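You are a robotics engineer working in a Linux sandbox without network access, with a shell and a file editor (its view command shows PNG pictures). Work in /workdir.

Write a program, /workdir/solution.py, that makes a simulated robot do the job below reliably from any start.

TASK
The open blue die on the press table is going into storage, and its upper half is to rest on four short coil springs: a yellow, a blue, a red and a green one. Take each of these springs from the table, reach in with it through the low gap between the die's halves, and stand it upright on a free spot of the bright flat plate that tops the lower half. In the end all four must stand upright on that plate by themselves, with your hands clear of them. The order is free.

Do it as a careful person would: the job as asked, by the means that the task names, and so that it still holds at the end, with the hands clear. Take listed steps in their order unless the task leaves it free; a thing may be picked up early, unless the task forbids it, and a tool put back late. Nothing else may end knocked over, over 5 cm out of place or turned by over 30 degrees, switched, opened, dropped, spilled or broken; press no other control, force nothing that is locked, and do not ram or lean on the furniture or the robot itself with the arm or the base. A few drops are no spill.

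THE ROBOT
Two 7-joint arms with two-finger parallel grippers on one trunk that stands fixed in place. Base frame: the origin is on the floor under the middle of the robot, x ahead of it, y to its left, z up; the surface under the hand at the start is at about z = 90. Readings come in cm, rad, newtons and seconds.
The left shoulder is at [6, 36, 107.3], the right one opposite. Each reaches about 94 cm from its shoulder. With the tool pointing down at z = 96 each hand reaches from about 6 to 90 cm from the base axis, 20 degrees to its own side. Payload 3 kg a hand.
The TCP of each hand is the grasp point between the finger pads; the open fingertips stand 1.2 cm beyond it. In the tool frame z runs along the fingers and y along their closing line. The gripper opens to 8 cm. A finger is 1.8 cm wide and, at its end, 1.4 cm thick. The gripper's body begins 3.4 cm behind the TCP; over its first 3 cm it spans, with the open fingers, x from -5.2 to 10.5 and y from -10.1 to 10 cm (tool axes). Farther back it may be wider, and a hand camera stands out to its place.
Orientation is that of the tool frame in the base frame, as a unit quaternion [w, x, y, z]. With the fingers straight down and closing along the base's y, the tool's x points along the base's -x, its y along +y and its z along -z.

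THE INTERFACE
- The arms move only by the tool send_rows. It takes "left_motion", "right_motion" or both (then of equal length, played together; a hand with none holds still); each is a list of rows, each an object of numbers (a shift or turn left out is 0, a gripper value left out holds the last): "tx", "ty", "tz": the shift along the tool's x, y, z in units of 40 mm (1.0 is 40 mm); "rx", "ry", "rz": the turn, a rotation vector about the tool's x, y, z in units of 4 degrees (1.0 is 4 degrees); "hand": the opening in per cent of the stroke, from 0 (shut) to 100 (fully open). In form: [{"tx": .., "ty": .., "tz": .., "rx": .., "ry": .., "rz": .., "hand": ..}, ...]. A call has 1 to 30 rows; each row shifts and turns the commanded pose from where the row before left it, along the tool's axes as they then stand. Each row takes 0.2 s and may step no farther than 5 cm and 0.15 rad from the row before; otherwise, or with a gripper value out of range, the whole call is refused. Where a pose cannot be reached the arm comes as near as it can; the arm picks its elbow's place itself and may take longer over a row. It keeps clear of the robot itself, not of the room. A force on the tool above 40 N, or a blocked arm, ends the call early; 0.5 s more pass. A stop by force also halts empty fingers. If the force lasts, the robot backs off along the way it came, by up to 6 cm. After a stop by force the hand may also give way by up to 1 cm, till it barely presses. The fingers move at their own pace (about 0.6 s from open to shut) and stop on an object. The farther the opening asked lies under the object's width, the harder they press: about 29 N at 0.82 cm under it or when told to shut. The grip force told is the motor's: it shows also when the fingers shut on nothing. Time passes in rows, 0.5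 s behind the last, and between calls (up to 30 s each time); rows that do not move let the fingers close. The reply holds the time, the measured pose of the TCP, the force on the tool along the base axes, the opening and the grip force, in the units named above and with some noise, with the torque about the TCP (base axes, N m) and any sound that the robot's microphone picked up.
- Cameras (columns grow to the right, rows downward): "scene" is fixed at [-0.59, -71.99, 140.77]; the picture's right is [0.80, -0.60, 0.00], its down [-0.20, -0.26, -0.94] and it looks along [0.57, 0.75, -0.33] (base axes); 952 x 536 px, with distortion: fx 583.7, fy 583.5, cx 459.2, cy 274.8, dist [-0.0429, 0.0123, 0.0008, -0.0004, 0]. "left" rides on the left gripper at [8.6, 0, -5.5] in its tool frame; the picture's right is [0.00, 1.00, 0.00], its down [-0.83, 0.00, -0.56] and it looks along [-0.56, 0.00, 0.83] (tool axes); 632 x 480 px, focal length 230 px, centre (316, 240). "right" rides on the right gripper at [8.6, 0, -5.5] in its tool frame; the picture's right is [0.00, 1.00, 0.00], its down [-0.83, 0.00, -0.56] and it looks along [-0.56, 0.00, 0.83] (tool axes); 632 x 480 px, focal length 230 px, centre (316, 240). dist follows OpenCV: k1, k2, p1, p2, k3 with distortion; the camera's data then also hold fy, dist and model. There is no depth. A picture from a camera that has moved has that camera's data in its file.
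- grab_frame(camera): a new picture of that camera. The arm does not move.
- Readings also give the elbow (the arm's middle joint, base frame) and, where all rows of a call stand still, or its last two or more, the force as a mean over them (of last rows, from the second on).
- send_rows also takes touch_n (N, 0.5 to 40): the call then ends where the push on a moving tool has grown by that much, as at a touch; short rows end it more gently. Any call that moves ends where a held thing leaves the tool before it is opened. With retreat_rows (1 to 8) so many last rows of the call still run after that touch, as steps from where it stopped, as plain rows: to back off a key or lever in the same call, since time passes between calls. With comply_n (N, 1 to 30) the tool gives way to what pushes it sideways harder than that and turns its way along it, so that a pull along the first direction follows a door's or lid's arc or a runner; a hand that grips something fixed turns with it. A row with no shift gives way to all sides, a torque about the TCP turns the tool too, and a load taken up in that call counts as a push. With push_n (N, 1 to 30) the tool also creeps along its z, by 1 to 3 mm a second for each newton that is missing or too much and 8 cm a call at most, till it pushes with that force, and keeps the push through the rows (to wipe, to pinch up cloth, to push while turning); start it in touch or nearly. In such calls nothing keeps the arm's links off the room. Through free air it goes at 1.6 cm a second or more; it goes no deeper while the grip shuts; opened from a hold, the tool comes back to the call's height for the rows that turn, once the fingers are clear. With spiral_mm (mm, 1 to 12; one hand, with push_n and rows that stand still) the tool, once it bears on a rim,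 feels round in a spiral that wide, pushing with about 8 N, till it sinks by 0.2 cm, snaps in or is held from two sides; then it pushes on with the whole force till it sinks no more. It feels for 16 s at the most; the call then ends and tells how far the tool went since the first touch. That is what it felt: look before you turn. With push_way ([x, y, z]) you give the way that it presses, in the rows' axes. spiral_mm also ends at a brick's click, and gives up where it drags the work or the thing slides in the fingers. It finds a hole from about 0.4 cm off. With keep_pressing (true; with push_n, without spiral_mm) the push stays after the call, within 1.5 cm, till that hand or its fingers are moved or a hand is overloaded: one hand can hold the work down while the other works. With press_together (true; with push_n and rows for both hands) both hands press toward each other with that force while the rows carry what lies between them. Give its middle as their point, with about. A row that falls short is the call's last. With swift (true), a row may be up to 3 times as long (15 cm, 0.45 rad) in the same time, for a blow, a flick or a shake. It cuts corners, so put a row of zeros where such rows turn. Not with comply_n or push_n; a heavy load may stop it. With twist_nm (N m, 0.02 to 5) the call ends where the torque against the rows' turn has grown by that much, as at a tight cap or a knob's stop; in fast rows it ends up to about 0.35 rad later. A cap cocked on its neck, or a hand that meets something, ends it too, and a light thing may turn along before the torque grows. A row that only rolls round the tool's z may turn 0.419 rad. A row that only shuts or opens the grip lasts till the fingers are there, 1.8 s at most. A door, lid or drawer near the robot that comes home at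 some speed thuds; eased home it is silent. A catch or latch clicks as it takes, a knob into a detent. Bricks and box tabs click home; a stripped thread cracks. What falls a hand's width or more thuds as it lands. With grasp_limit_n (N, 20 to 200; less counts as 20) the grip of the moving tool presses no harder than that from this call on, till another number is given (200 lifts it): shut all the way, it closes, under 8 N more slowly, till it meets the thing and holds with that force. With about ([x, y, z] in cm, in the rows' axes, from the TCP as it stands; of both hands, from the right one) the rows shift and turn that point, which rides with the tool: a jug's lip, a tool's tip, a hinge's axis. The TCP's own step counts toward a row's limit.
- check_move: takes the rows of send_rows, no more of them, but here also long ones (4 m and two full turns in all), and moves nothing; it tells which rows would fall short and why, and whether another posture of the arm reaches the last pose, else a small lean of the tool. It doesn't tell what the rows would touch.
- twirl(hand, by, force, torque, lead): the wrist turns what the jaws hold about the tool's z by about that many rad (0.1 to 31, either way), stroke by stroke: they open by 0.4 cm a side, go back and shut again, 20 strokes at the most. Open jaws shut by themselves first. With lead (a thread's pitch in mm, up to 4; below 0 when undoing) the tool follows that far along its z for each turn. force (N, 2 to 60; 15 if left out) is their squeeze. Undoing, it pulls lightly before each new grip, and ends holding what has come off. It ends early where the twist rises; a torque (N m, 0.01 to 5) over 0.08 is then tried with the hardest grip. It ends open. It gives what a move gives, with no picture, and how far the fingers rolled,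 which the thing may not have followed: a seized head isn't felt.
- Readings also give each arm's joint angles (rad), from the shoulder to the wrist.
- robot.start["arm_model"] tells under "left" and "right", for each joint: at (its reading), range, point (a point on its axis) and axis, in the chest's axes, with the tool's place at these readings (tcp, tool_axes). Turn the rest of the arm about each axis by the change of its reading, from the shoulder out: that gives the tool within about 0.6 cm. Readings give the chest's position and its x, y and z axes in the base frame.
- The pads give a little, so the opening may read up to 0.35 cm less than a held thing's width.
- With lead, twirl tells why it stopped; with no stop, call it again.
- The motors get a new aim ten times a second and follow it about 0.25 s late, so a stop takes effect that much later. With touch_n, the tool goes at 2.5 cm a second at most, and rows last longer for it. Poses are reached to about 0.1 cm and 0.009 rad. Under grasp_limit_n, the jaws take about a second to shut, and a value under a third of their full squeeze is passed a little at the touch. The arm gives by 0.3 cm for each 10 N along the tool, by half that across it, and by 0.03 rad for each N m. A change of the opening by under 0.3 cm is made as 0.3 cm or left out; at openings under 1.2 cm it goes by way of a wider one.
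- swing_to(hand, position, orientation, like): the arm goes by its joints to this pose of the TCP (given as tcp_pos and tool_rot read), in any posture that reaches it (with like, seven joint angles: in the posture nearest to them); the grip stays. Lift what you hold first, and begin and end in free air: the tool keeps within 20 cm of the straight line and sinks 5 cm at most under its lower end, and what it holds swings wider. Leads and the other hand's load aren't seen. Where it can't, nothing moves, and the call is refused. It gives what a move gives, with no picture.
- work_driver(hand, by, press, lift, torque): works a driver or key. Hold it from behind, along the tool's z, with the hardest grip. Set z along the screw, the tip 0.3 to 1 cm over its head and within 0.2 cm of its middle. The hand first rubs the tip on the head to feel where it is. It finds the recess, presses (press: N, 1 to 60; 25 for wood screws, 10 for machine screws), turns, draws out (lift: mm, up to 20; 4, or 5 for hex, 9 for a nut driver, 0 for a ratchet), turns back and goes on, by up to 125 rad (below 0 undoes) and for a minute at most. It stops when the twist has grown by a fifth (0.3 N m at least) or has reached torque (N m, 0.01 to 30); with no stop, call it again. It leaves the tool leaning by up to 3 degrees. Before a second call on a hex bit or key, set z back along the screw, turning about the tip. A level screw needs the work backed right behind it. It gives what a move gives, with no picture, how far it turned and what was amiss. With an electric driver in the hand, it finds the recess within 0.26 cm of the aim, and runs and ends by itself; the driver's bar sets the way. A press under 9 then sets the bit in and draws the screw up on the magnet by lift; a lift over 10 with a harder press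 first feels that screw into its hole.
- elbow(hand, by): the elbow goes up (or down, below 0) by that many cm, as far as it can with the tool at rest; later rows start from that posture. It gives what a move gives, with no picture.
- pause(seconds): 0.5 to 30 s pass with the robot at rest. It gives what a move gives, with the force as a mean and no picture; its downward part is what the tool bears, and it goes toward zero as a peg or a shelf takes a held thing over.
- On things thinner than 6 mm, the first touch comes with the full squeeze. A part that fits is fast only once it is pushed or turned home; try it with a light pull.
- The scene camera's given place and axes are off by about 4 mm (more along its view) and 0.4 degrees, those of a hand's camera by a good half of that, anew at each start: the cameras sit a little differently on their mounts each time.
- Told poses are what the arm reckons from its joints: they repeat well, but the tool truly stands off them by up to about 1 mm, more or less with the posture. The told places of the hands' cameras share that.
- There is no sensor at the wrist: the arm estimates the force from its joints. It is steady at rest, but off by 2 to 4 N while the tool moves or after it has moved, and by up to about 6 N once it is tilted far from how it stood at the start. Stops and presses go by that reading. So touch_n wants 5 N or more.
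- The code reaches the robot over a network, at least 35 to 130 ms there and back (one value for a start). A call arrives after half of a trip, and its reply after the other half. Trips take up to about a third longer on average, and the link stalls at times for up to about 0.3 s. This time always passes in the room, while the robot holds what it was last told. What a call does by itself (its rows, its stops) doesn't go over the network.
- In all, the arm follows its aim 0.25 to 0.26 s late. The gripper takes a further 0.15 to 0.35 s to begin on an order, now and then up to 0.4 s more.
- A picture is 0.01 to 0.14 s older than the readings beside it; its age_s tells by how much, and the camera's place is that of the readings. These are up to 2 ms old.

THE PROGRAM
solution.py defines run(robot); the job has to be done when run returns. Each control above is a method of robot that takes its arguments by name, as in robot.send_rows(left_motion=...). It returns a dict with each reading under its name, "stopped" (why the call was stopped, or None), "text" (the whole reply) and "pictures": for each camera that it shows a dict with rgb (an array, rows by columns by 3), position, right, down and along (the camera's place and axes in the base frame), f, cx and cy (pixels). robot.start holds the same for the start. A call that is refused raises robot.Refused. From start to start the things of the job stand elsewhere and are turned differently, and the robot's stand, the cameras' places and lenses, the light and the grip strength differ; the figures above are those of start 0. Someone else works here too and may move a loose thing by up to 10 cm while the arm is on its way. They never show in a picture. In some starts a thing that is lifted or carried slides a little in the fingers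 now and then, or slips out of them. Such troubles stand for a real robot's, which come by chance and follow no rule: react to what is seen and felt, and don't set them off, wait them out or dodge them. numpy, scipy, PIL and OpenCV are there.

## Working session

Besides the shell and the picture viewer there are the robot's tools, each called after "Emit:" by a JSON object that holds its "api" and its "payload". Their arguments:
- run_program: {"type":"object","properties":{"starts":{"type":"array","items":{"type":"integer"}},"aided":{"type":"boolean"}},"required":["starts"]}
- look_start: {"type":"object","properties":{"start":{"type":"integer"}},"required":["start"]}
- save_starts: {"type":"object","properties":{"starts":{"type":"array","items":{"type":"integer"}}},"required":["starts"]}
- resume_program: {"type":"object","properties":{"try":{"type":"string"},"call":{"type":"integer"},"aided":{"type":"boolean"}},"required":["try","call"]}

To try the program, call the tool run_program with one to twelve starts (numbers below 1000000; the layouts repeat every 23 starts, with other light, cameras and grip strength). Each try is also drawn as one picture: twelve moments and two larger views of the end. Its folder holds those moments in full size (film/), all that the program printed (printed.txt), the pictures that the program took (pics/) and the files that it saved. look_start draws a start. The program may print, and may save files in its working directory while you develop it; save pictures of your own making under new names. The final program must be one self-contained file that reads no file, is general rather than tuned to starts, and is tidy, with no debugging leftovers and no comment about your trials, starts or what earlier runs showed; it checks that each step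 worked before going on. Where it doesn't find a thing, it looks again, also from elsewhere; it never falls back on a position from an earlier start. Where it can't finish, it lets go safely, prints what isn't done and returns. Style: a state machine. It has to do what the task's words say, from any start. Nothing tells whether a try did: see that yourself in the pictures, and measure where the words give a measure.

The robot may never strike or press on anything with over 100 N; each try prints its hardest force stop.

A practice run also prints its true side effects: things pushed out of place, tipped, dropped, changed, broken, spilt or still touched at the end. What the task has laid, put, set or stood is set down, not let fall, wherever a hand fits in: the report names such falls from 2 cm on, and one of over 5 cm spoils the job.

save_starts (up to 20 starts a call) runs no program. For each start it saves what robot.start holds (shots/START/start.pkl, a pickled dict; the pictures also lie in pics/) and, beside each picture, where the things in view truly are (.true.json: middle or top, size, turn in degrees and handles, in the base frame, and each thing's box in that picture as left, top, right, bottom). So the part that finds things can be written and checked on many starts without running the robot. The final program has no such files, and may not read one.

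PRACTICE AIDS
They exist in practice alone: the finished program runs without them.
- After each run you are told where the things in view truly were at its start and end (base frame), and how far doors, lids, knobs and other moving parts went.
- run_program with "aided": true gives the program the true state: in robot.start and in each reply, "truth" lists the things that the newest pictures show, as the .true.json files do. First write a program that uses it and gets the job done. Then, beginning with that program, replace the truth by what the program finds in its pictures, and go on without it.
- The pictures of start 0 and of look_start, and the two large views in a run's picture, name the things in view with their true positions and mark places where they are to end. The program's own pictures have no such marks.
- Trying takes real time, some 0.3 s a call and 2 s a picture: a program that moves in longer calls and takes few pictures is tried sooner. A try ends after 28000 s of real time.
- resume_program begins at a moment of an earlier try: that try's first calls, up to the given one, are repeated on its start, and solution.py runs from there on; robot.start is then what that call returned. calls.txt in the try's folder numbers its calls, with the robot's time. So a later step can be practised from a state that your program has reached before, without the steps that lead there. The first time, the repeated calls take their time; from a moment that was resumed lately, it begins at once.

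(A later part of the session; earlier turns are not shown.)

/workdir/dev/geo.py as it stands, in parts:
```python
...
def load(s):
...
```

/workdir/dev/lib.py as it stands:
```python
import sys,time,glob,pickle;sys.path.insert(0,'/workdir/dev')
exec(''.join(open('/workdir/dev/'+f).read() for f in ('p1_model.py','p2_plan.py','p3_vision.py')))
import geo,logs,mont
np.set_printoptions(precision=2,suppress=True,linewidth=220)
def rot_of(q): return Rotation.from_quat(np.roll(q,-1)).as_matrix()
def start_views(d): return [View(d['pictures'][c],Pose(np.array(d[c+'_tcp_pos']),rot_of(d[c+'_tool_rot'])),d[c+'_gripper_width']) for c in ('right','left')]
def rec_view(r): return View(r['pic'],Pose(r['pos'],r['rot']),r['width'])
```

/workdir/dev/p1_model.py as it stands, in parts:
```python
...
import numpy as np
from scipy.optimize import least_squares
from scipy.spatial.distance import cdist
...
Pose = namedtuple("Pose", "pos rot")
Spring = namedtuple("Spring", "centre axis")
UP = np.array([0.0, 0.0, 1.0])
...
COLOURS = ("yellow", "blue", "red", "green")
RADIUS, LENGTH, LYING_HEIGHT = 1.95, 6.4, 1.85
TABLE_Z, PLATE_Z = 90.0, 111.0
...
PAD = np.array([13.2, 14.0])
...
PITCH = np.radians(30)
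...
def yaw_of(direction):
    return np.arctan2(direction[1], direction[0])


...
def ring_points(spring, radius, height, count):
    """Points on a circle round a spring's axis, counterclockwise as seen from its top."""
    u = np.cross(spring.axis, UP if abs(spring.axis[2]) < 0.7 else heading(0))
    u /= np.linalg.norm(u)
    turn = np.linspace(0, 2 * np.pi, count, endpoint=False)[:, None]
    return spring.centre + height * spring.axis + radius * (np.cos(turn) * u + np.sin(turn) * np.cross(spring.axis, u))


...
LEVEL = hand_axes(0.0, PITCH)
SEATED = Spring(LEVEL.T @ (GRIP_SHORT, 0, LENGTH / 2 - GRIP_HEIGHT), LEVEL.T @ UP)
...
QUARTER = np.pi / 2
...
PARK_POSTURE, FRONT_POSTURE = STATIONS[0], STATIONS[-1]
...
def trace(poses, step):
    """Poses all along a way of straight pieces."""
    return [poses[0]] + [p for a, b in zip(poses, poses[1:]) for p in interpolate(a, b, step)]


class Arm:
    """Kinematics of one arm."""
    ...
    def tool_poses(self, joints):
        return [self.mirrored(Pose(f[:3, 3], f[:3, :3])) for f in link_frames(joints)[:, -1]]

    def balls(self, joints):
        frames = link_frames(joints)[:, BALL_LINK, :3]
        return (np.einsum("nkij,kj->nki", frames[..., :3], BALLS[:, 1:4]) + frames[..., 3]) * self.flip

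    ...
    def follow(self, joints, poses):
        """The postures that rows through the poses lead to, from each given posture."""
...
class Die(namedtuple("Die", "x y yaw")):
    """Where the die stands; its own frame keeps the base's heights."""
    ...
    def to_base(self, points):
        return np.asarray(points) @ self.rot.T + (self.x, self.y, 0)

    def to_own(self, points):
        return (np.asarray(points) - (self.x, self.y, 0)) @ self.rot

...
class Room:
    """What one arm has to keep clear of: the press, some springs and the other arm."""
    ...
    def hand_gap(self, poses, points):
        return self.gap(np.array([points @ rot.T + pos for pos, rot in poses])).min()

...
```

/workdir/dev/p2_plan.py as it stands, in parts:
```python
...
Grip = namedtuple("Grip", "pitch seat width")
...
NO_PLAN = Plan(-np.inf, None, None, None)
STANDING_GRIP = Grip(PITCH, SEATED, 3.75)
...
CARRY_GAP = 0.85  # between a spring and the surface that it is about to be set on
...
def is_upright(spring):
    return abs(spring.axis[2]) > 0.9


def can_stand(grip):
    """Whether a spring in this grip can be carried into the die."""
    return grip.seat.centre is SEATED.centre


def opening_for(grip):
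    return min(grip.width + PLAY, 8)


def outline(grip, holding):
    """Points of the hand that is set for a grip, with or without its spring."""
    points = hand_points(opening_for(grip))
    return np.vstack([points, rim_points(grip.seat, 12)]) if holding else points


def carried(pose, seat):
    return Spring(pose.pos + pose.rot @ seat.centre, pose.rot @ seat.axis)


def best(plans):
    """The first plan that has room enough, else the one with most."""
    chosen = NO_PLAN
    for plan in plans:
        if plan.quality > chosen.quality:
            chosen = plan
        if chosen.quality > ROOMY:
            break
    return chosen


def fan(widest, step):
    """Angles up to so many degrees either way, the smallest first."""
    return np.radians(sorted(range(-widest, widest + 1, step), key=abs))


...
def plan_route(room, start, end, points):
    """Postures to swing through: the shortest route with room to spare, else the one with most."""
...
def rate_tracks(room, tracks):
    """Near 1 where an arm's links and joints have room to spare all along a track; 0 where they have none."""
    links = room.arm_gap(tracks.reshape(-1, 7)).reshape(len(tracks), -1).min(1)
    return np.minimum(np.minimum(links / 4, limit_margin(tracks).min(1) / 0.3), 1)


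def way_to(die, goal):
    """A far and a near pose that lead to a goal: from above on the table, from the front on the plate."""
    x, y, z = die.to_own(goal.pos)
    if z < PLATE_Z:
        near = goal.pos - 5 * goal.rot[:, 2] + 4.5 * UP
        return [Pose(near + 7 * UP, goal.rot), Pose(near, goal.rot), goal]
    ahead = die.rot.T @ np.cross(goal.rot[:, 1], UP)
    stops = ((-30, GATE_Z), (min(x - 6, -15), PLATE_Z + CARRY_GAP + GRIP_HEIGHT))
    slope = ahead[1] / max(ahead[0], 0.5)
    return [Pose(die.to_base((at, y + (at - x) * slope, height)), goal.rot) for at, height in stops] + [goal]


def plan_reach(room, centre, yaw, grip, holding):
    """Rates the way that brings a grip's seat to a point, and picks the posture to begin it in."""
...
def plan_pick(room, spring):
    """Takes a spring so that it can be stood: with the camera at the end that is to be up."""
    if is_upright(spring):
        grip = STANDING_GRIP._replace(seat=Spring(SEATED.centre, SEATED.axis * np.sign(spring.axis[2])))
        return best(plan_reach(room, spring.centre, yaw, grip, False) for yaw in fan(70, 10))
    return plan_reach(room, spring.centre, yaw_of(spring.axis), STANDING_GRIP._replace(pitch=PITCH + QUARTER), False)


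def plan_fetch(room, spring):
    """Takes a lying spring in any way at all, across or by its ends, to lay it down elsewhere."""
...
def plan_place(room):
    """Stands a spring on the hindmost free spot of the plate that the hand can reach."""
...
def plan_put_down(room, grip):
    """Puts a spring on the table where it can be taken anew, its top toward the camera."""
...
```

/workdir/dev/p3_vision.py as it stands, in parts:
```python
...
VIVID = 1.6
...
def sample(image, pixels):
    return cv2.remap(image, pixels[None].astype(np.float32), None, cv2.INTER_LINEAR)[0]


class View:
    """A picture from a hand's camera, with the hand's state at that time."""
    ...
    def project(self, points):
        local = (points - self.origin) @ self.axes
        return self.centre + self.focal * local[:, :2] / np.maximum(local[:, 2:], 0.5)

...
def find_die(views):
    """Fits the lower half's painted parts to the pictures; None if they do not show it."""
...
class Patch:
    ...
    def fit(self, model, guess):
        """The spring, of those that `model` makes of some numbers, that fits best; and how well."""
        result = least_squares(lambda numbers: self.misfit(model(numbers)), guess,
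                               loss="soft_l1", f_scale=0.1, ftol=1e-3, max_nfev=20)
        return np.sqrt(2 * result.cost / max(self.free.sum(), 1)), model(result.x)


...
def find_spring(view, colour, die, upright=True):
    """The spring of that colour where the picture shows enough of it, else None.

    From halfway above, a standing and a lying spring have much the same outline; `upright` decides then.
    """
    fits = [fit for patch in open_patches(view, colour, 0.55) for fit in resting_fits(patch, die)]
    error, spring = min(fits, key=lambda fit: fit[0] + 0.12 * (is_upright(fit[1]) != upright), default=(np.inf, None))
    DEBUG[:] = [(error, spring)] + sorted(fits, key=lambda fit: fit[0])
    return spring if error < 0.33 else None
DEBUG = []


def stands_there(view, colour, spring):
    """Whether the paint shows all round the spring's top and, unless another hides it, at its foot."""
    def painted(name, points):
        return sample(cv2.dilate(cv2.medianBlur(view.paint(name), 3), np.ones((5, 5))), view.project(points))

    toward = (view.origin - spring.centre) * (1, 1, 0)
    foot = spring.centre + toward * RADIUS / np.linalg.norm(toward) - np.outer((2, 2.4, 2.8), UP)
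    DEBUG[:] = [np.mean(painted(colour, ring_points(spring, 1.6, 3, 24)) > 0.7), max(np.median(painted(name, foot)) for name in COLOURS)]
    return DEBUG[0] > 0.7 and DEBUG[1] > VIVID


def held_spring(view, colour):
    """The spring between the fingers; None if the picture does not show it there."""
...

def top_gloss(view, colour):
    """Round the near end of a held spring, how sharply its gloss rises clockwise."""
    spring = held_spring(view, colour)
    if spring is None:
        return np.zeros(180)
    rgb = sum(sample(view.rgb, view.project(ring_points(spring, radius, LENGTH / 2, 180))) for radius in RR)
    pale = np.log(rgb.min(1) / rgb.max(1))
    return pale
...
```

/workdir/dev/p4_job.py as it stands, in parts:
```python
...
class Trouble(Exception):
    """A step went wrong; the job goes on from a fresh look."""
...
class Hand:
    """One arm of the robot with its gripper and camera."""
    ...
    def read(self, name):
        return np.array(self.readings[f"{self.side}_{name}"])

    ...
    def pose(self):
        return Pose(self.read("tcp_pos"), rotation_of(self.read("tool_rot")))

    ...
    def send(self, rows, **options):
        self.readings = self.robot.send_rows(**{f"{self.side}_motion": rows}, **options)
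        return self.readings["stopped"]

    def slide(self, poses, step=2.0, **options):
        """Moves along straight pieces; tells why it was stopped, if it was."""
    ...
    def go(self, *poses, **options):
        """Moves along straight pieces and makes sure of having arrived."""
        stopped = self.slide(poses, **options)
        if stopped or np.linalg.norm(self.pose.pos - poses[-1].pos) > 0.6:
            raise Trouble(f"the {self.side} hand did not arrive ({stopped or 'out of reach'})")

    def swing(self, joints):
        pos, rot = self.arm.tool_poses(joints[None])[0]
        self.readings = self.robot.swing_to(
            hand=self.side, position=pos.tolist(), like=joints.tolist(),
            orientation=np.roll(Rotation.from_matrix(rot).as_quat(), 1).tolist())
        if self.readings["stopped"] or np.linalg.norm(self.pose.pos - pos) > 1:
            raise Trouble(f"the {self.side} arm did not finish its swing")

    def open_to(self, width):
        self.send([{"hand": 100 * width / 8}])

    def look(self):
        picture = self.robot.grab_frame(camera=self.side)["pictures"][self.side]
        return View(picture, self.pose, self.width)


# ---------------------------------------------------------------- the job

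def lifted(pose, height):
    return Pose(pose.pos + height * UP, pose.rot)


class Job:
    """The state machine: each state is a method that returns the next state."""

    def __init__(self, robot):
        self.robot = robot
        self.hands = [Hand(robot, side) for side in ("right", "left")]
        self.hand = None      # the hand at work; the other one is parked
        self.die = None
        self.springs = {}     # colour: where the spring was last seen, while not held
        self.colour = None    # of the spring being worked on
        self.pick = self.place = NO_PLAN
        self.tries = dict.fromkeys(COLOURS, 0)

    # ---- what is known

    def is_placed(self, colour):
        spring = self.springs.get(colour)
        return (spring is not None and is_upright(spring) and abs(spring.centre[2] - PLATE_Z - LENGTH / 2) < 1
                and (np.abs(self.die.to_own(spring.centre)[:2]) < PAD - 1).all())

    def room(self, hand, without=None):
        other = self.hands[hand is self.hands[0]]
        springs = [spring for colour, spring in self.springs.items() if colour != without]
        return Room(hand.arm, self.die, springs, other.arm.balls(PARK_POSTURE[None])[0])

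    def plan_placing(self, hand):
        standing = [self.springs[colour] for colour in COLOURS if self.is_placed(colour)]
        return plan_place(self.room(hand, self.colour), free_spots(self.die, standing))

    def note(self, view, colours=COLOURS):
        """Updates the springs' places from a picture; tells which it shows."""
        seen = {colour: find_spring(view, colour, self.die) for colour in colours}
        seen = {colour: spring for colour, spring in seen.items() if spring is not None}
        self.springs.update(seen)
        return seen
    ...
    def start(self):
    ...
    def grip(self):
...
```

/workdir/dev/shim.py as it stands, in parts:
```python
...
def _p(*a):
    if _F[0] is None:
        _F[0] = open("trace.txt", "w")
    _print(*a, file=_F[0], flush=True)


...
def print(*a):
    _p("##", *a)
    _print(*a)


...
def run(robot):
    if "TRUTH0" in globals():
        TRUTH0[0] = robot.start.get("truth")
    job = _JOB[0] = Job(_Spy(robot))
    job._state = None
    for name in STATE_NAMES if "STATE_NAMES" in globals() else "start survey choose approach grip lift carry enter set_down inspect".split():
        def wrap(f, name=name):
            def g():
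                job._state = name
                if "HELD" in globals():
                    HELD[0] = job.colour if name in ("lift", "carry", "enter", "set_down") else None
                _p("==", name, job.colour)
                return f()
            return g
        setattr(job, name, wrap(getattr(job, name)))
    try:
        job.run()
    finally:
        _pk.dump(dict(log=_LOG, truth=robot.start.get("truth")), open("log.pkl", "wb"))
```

```bash
cd /workdir; python3 - <<'E'
s=open('dev/p2_plan.py').read()
s=s.replace("return grip.seat.centre is SEATED.centre","return abs(grip.seat.axis @ SEATED.axis) > 0.99")
s=s.replace('''        near = goal.pos - 5 * goal.rot[:, 2] + 4.5 * UP
        return [Pose(near + 7 * UP, goal.rot), Pose(near, goal.rot), goal]
    ahead = die.rot.T @ np.cross(goal.rot[:, 1], UP)''','''        return [lifted(goal, 14.5), lifted(goal, 7.5), goal]
    ahead = die.rot.T @ np.cross(UP, goal.rot[:, 1])''')
s=s.replace('''def best(plans):''','''def lifted(pose, height):
    return Pose(pose.pos + height * UP, pose.rot)


def best(plans):''')
open('dev/p2_plan.py','w').write(s)
s=open('dev/p3_vision.py').read()
s=s.replace('''    DEBUG[:] = [np.mean(painted(colour, ring_points(spring, 1.6, 3, 24)) > 0.7), max(np.median(painted(name, foot)) for name in COLOURS)]
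    return DEBUG[0] > 0.7 and DEBUG[1] > VIVID''','''    return (np.mean(painted(colour, ring_points(spring, 1.6, 2.8, 24)) > 0.5) > 0.55
            and any(np.median(painted(name, foot)) > 1.3 for name in COLOURS))''')
s=s.replace('''    DEBUG[:] = [(error, spring)] + sorted(fits, key=lambda fit: fit[0])
''','').replace("DEBUG = []\n","")
a=s.index('def top_gloss')
s=s[:a]+'''def top_evidence(view, spring):
    """Above 0 if the near end of a held spring is its top, below 0 if it is its foot.

    The wire's tip is glossier than the turn under it at the top, and duller at the foot.
    """
    rgb = sum(sample(view.rgb, view.project(ring_points(spring, radius, LENGTH / 2, 180)))
              for radius in (1.4, 1.5, 1.6, 1.7))
    pale = np.log(rgb.min(1) / rgb.max(1))
    sharp, broad = (gaussian_filter1d(pale, width, order=1, mode="wrap") for width in (1, 3))
    steps = broad - sharp
    return (steps.max() + steps.min()) / np.median(np.abs(steps))
'''
open('dev/p3_vision.py','w').write(s)
s=open('dev/p1_model.py').read()
s=s.replace("from scipy.optimize","from scipy.ndimage import gaussian_filter1d\nfrom scipy.optimize")
open('dev/p1_model.py','w').write(s)
s=open('dev/p4_job.py').read()
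a=s.index('# ---------------------------------------------------------------- the job')
s=s[:a]+'''# ---------------------------------------------------------------- the job

MOST_TRIES, MOST_STEPS = 10, 300
LOOKOUTS = ((-45, 0), (-45, 24), (-45, -24), (-32, 10), (-32, -10))


def turned_like(spring, before):
    """Points a spring's axis toward its likely top: one that topples falls top first."""
    if before is None:
        return spring
    lead = before.axis
    if is_upright(before) and not is_upright(spring):
        lead = (spring.centre - before.centre) * before.axis[2]
    return spring._replace(axis=-spring.axis) if spring.axis @ lead < -0.5 else spring


class Job:
    """The state machine: each state is a method that returns the next state."""

    def __init__(self, robot):
        self.robot = robot
        self.hands = [Hand(robot, side) for side in ("right", "left")]
        self.hand = self.hands[0]    # the one at work; the other is parked
        self.die = None
        self.springs = {}            # colour: where that spring was last seen or felt
        self.missing = set(COLOURS)  # springs that have to be looked for
        self.fallen = set()          # springs that may be the wrong way up
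        self.tries = dict.fromkeys(COLOURS, 0)
        self.colour = None           # of the spring being worked on
        self.plan = NO_PLAN
        self.way = None              # by which the hand has left the free air
        self.grip = None             # in which the spring is held
        self.seat = None             # where the camera first saw it in the hand

    # ---- what is known

    def is_placed(self, colour):
        if colour in self.missing:
            return False
        centre, axis = self.springs[colour]
        return axis[2] > 0.9 and centre[2] > PLATE_Z and (np.abs(self.die.to_own(centre)[:2]) < PAD - 1).all()

    def is_holding(self):
        return abs(self.hand.width - self.grip.width) < 0.45

    def room(self, hand, without=None):
        other = self.hands[hand is self.hands[0]]
        springs = [self.springs[colour] for colour in COLOURS if colour not in self.missing and colour != without]
        return Room(hand.arm, self.die, springs, other.arm.balls(PARK_POSTURE[None])[0])

    def note(self, view):
        """Takes the places of the springs still to do from a picture; tells which it shows."""
        seen = set()
        for colour in COLOURS:
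            before = self.springs.get(colour)
            spring = None if self.is_placed(colour) else find_spring(
                view, colour, self.die, upright=before is None or is_upright(before))
            if spring:
                self.springs[colour] = turned_like(spring, before)
                seen.add(colour)
        self.missing -= seen
        return seen

    # ---- moves

    def employ(self, hand):
        if hand is not self.hand:
            self.travel(PARK_POSTURE)
            self.hand = hand

    def travel(self, posture):
        """Brings the arm to a posture through free air; with a spring, gently and straight if it can."""
        hand, holding = self.hand, self.grip is not None
        room = self.room(hand, self.colour if holding else None)
        points = outline(self.grip or STANDING_GRIP, holding)
        if holding:
            poses = trace([hand.pose, *hand.arm.tool_poses(posture[None])], 3)
            tracks = hand.arm.follow(hand.joints[None], poses)
            if (room.hand_gap(poses, points) > 1 and rate_tracks(room, tracks)[0] > 0.3
                    and np.abs(tracks[0, -1] - posture).max() < 0.8):
                hand.go(poses[-1])
        if np.abs(hand.joints - posture).max() > 0.1:
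            clearance, route = plan_route(room, hand.joints, posture, points)
            if clearance < 0:
                raise Trouble(f"the {hand.side} arm has no free way")
            for joints in route:
                hand.swing(joints)

    def back_out(self):
        """Returns to free air by the way that the hand came."""
        if self.way:
            (far, near, _), self.way = self.way, None
            is_past = np.linalg.norm(self.hand.pose.pos - far.pos) > np.linalg.norm(near.pos - far.pos) + 0.3
            self.hand.go(*([near, far] if is_past else [far]))

    def set_down(self):
        """Carries the spring along the planned way, lowers it till it bears, and lets go."""
        hand, self.way = self.hand, self.plan.way
        goal = self.way[-1]
        hand.go(*self.way[1:], touch_n=9)
        for _ in range(2):
            if not hand.slide([lifted(goal, -2 * CARRY_GAP)], step=0.12, touch_n=5) or not self.is_holding():
                raise Trouble(f"the {self.colour} spring did not come to rest")
            if goal.pos[2] - hand.pose.pos[2] > CARRY_GAP / 2:
                break
        self.springs[self.colour] = carried(hand.pose, self.plan.grip.seat)
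        hand.open_to(opening_for(self.grip))
        self.grip = None
        self.back_out()

    # ---- states

    def survey(self):
        """Finds the die and the springs, then makes room for one arm to work."""
        views = [View(self.robot.start["pictures"][hand.side], hand.pose, hand.width) for hand in self.hands]
        for _ in range(3):
            self.die = find_die(views)
            if self.die:
                break
            for hand in self.hands:
                hand.go(Pose(hand.pose.pos + hand.arm.flip * (-3, -4, 0), hand.pose.rot))
            views = [hand.look() for hand in self.hands]
        else:
            print("The die is not to be seen.")
            return None
        for view in views:
            self.note(view)
        for hand in self.hands:
            hand.go(*hand.arm.tool_poses(PARK_POSTURE[None]), step=3)
            hand.open_to(opening_for(STANDING_GRIP))
        return self.choose

    def search(self):
        """Looks over the table and the plate from several places till every spring is found."""
        for colour in self.missing:
            self.tries[colour] += 1
        for x, y in LOOKOUTS:
            plan = best(plan_reach(self.room(self.hand), self.die.to_base((x, y, 106)), yaw, STANDING_GRIP, False)
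                        for yaw in fan(60, 20))
            if plan.quality > 0:
                self.travel(plan.posture)
                self.note(self.hand.look())
            if not self.missing:
                return self.choose
        for colour in self.missing:
            self.tries[colour] += MOST_TRIES // 2
        self.employ(self.hands[self.hand is self.hands[0]])
        return self.choose

    def choose(self):
        """Picks the spring and the hand that have most room."""
        wanted = [colour for colour in COLOURS if not self.is_placed(colour) and self.tries[colour] < MOST_TRIES]
        if not wanted:
            return self.finish
        if self.missing.intersection(wanted):
            return self.search
        options = []
        for hand in self.hands:
            placing = plan_place(self.room(hand)).quality
            for colour in wanted:
                room, spring = self.room(hand, colour), self.springs[colour]
                plan = plan_pick(room, spring)
                merit = min(plan.quality, placing)
                if merit < 0.2 and not is_upright(spring):
                    fetch = plan_fetch(room, spring)
                    merit, plan = max((merit, plan), (0.2 * fetch.quality, fetch), key=lambda pair: pair[0])
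                if merit > 0:
                    nearness = 1 - 0.004 * abs(self.die.to_own(spring.centre)[1])
                    options.append((merit * nearness * (1.15 if hand is self.hand else 1), hand, colour, plan))
        if not options:
            print(f"No hand can reach: {', '.join(wanted)}.")
            self.missing.update(wanted)
            self.tries.update({colour: self.tries[colour] + MOST_TRIES // 2 for colour in wanted})
            return self.choose
        _, hand, self.colour, self.plan = max(options, key=lambda option: option[0])
        self.tries[self.colour] += 1
        self.employ(hand)
        return self.approach

    def approach(self):
        """Comes near the spring, looks again, and puts the fingers round it."""
        hand, colour, (_, way, posture, grip) = self.hand, self.colour, self.plan
        planned = self.springs[colour]
        self.travel(posture)
        hand.open_to(opening_for(grip))
        self.way = way
        hand.go(way[1])
        if colour not in self.note(hand.look()):
            self.missing.add(colour)
        spring = self.springs[colour]
        if colour in self.missing or np.linalg.norm(spring.centre - planned.centre) > 1.5 or spring.axis @ planned.axis < 0.95:
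            raise Trouble(f"the {colour} spring is not as it was")
        turn = 0 if is_upright(spring) else yaw_of(spring.axis) - yaw_of(planned.axis)
        rot = Rotation.from_rotvec(turn * UP).as_matrix() @ way[2].rot
        goal = Pose(spring.centre - rot @ grip.seat.centre, rot)
        self.way = way_to(self.die, goal)
        if self.room(hand, colour).hand_gap(trace(self.way, 2), outline(grip, False)) < 0:
            self.way = way
            raise Trouble(f"there is no room round the {colour} spring")
        hand.go(*self.way[1:], touch_n=10)
        return self.take

    def take(self):
        """Grips the spring and lifts it."""
        hand, self.grip = self.hand, self.plan.grip
        hand.open_to(0)
        if not self.is_holding():
            raise Trouble(f"the fingers missed the {self.colour} spring")
        self.seat = None
        if is_upright(self.springs[self.colour]):
            self.look_at_load()
        else:
            self.fallen.add(self.colour)
        self.back_out()
        return self.carry if can_stand(self.grip) else self.put_down

    def look_at_load(self):
        """Makes sure that the spring sits in the fingers as it did; gives the evidence for its top."""
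        view = self.hand.look()
        spring = held_spring(view, self.colour)
        if spring is None or not self.is_holding():
            raise Trouble(f"the {self.colour} spring does not sit in the fingers")
        seat = view.pose.rot.T @ (spring.centre - view.pose.pos)
        if self.seat is None:
            self.seat = seat
        if np.linalg.norm(seat - self.seat) > CARRY_GAP - 0.1:
            raise Trouble(f"the {self.colour} spring has slid in the fingers")
        return top_evidence(view, spring)

    def carry(self):
        """Brings the spring to the front of the die and checks how it sits."""
        self.plan = plan_place(self.room(self.hand, self.colour))
        if self.plan.quality <= 0:
            return self.put_down
        self.travel(self.plan.posture)
        evidence = self.look_at_load()
        if self.colour in self.fallen and evidence + 2 * self.grip.seat.axis @ SEATED.axis < 0:
            print(f"The {self.colour} spring is the wrong way up.")
            self.grip = Grip(PITCH + QUARTER, Spring(SEATED.centre, -SEATED.axis), self.grip.width)
            return self.put_down
        return self.place

    def place(self):
        """Stands the spring on the plate and checks that all springs there stand."""
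        self.set_down()
        view = self.hand.look()
        self.missing.update(colour for colour in COLOURS
                            if self.is_placed(colour) and not stands_there(view, colour, self.springs[colour]))
        return self.choose

    def put_down(self):
        """Puts the spring back on the table, to take it anew."""
        self.plan = plan_put_down(self.room(self.hand, self.colour), self.grip)
        if self.plan.quality <= 0:
            return self.finish
        self.travel(self.plan.posture)
        self.set_down()
        return self.choose

    def recover(self):
        """After any trouble: back to free air, and on from what the hand feels."""
        if self.grip and not self.is_holding():
            self.springs[self.colour] = carried(self.hand.pose, self.grip.seat)
            self.missing.add(self.colour)
            self.fallen.add(self.colour)
            self.hand.open_to(opening_for(self.grip))
            self.grip = None
        self.back_out()
        return self.put_down if self.grip else self.choose

    def finish(self):
        """Leaves the hand empty and clear of the die."""
        if self.grip:
            self.hand.slide([lifted(self.hand.pose, TABLE_Z - self.hand.pose.pos[2])], step=0.5, touch_n=6)
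            self.hand.open_to(opening_for(self.grip))
            self.grip = None
            self.hand.go(lifted(self.hand.pose, 8))
        self.travel(FRONT_POSTURE)
        return None

    def run(self):
        state = self.survey
        for step in range(MOST_STEPS, -3, -1):
            try:
                state = state() if step > 0 or state == self.recover else self.finish()
            except (Trouble, self.robot.Refused) as trouble:
                print(f"Trouble: {trouble}.")
                state = self.recover if self.die else None
            if state is None:
                break
        undone = [colour for colour in COLOURS if not self.is_placed(colour)]
        print(f"Not done: {', '.join(undone)}." if undone else "All four springs stand on the plate.")


def run(robot):
    Job(robot).run()
'''
s=s.replace('''        self.send([{"hand": 100 * width / 8}])''','''        if abs(width - self.width) > 0.3:
            self.send([{"hand": 100 * width / 8}])''')
open('dev/p4_job.py','w').write(s)
s=open('dev/shim.py').read()
s=s.replace('"start survey choose approach grip lift carry enter set_down inspect".split()','"survey search choose approach take carry place put_down recover finish".split()')
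s=s.replace('''_p("==", name, job.colour)''','''_p("==", name, job.colour, "missing", sorted(job.missing), {c: "%s%s" % (s.centre, "" if s.axis[2] > 0.9 else s.axis) for c, s in job.springs.items() if name in ("choose", "take") and (name == "choose" or c == job.colour)})''')
s+='''

_te = top_evidence


def top_evidence(view, spring):
    e = _te(view, spring)
    _p("       evidence %.1f seat %s" % (e, LEVEL @ view.pose.rot.T @ (spring.centre - view.pose.pos)))
    return e
'''
open('dev/shim.py','w').write(s)
E
cat > dev/build.sh <<'E'
#!/bin/bash
cd /workdir; cat dev/p1_model.py dev/p2_plan.py dev/p3_vision.py dev/p4_job.py "$@" > solution.py; python3 -c "import solution"; rm -rf __pycache__
E
chmod +x dev/build.sh; dev/build.sh dev/shim.py
cat > /tmp/t4.py <<'E'
exec(open('/workdir/dev/lib.py').read())
R,L=Arm('right'),Arm('left')
def yaw(p): return round(np.degrees(np.arctan2(p.rot[1,2],p.rot[0,2])))
def sim(die,spr):
    todo={c:Spring(np.array(p,float),UP) for c,p in zip(COLOURS,spr)};done={}
    cur=R;worst=1;out=[]
    while todo:
        opts=[]
        for a,b in ((R,L),(L,R)):
            ob=b.balls(PARK_POSTURE[None])[0]
            pl=plan_place(Room(a,die,done.values(),ob))
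            for c in todo:
                pk=plan_pick(Room(a,die,[s for k,s in todo.items() if k!=c],ob),todo[c])
                opts.append((min(pk.quality,pl.quality)*(1-0.004*abs(todo[c].centre[1]-die.y))*(1.15 if a is cur else 1),a,c,pk,pl,ob))
        _,a,c,pk,pl,ob=max(opts,key=lambda o:o[0])
        if pk.way is None or pl.way is None: out.append('FAIL');worst=-1;break
        del todo[c];room=Room(a,die,[*todo.values(),*done.values()],ob)
        poses=trace([pk.way[0],pl.way[0]],3);tr=a.follow(pk.posture[None],poses)
        cur=a;p=carried(pl.way[-1],SEATED).centre;p[2]=PLATE_Z+3.2;done[c]=Spring(p,UP)
        worst=min(worst,pk.quality,pl.quality)
        out.append('%s%s %.2f(%d) %.2f(%d,%d) r%.1f,%.1f'%(a.side[0].upper(),c[0],pk.quality,yaw(pk.way[0]),pl.quality,yaw(pl.way[0]),round(die.to_own(p)[1]),rate_tracks(room,tr)[0],abs(tr[0,-1]-pl.posture).max()))
    return worst,out
for s in range(int(sys.argv[1]),int(sys.argv[2])):
    d,die,spr=geo.load(s);t=time.time()
    w,o=sim(Die(die[0],die[1],0),spr);print(s,'%.2f'%w,'%.0fs'%(time.time()-t),' | '.join(o),flush=True)
E
python3 /tmp/t4.py 0 23
```

```text
0 0.72 10s Rb 0.95(0) 0.72(-10,0) r1.0,0.1 | Rr 0.96(-30) 0.77(-5,-7) r1.0,1.7 | Ry 0.90(0) 0.73(15,7) r1.0,1.4 | Rg 0.92(-70) 0.95(0,0) r1.0,0.2
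1 0.70 7s Rb 0.96(0) 0.74(-10,0) r1.0,0.0 | Rr 0.88(-20) 0.76(-5,-7) r1.0,1.6 | Rg 0.78(-40) 0.70(15,7) r1.0,1.6 | Ry 0.92(0) 0.95(0,0) r1.0,0.1
2 0.68 6s Rb 0.94(0) 0.76(-5,0) r1.0,0.2 | Lr 0.95(0) 0.96(15,7) r1.0,0.3 | Ly 0.68(70) 0.68(-15,-7) r1.0,0.2 | Lg 0.86(-10) 0.96(0,0) r1.0,0.1
3 0.68 5s Rb 0.96(0) 0.76(-5,0) r1.0,0.2 | Rr 0.93(-50) 0.95(-15,-7) r1.0,0.5 | Ry 0.90(20) 0.68(15,7) r1.0,0.3 | Lg 0.88(-30) 0.96(0,0) r1.0,0.2
4 0.76 6s Ry 0.95(0) 0.76(-5,0) r1.0,0.2 | Rb 0.92(-50) 0.76(-10,-7) r1.0,1.7 | Lr 0.94(0) 0.96(15,7) r1.0,0.3 | Lg 0.91(-20) 0.96(0,0) r1.0,0.1
5 0.67 9s Rb 0.95(0) 0.67(-10,0) r1.0,0.2 | Rr 0.92(-20) 0.75(-5,-7) r1.0,1.7 | Rg 0.80(-60) 0.75(15,7) r1.0,0.3 | Ry 0.87(0) 0.94(0,0) r1.0,0.2
6 0.72 8s Rr 0.93(0) 0.72(-10,0) r1.0,0.5 | Rb 0.93(0) 0.77(-5,-7) r1.0,1.8 | Ry 0.88(0) 0.73(15,7) r1.0,1.5 | Rg 0.93(-60) 0.95(0,0) r1.0,0.0
7 0.68 5s Rb 0.93(0) 0.74(-5,0) r1.0,0.2 | Lr 0.96(0) 0.96(15,7) r1.0,0.2 | Lg 0.92(-10) 0.68(-15,-7) r1.0,0.2 | Ry 0.85(40) 0.96(0,0) r1.0,0.5
8 0.68 6s Rb 0.96(0) 0.76(-5,0) r1.0,0.2 | Rr 0.94(-40) 0.95(-15,-7) r1.0,0.4 | Rg 0.92(-50) 0.68(15,7) r1.0,0.3 | Ry 0.90(20) 0.96(0,0) r1.0,0.0
9 0.70 8s Rb 0.92(0) 0.70(-10,0) r1.0,0.2 | Rr 0.95(-20) 0.75(0,-7) r1.0,1.9 | Rg 0.95(-20) 0.75(15,7) r1.0,1.1 | Ry 0.87(0) 0.94(0,0) r1.0,0.1
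10 0.70 8s Rb 0.94(0) 0.70(-10,0) r1.0,0.0 | Rr 0.79(-10) 0.75(0,-7) r1.0,1.7 | Rg 0.93(-50) 0.75(15,7) r1.0,1.2 | Ry 0.87(20) 0.94(0,0) r1.0,0.1
11 0.70 6s Rb 0.94(0) 0.70(-10,0) r1.0,0.1 | Rr 0.94(-10) 0.75(0,-7) r1.0,1.7 | Ry 0.88(0) 0.75(15,7) r1.0,1.3 | Rg 0.93(-60) 0.94(0,0) r1.0,0.1
12 0.72 7s Rb 0.96(-10) 0.72(-10,0) r1.0,0.0 | Rr 0.90(-20) 0.77(-5,-7) r1.0,1.5 | Ry 0.90(0) 0.73(15,7) r1.0,1.4 | Rg 0.81(-70) 0.95(0,0) r1.0,0.2
13 0.72 6s Rr 0.95(0) 0.72(-10,0) r1.0,0.1 | Rb 0.93(10) 0.77(-5,-7) r1.0,1.7 | Rg 0.75(-10) 0.73(15,7) r0.9,0.9 | Ry 0.90(0) 0.95(0,0) r1.0,0.0
14 0.67 9s Rb 0.95(0) 0.67(-10,0) r1.0,0.2 | Rr 0.96(-20) 0.75(-5,-7) r1.0,1.9 | Rg 0.94(-40) 0.75(15,7) r1.0,0.4 | Ry 0.90(0) 0.94(0,0) r1.0,0.1
15 0.70 6s Rr 0.96(0) 0.70(-10,0) r1.0,0.1 | Rb 0.86(50) 0.75(0,-7) r1.0,1.6 | Ry 0.89(0) 0.75(15,7) r1.0,1.3 | Lg 0.92(0) 0.94(0,0) r1.0,0.1
16 0.70 7s Rb 0.87(-10) 0.74(-10,0) r1.0,0.0 | Ry 0.94(0) 0.76(-5,-7) r1.0,1.7 | Rr 0.95(-40) 0.70(15,7) r1.0,1.6 | Lg 0.85(0) 0.95(0,0) r1.0,0.1
17 0.72 6s Rb 0.94(0) 0.72(-10,0) r1.0,0.6 | Rr 0.86(-20) 0.77(-5,-7) r1.0,1.5 | Ry 0.90(0) 0.73(15,7) r1.0,1.4 | Lg 0.88(-20) 0.95(0,0) r1.0,0.1
18 0.68 5s Rb 0.94(0) 0.76(-5,0) r1.0,0.2 | Lr 0.94(0) 0.96(15,7) r1.0,0.3 | Ly 0.91(70) 0.68(-15,-7) r1.0,0.4 | Lg 0.91(-20) 0.96(0,0) r1.0,0.1
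19 0.69 10s Lb 0.91(20) 0.69(10,0) r1.0,0.2 | Lr 0.94(0) 0.76(0,7) r1.0,1.8 | Ly 0.83(60) 0.73(-15,-7) r1.0,0.1 | Lg 0.89(0) 0.94(0,0) r1.0,0.2
20 0.74 5s Rb 0.93(-10) 0.74(-5,0) r1.0,0.2 | Rr 0.96(0) 0.76(-5,-7) r1.0,1.6 | Lg 0.91(0) 0.96(15,7) r1.0,0.1 | Ry 0.82(20) 0.96(0,0) r1.0,0.0
21 0.69 7s Lr 0.89(10) 0.69(10,0) r1.0,0.1 | Lb 0.95(40) 0.76(0,7) r1.0,1.6 | Lg 0.95(0) 0.73(-15,-7) r1.0,0.2 | Ry 0.81(0) 0.93(0,0) r1.0,0.2
22 0.70 5s Rr 0.84(30) 0.70(-10,0) r1.0,0.1 | Rb 0.91(0) 0.75(0,-7) r1.0,2.0 | Rg 0.79(-20) 0.75(15,7) r1.0,0.9 | Ry 0.89(20) 0.94(0,0) r1.0,0.2
```

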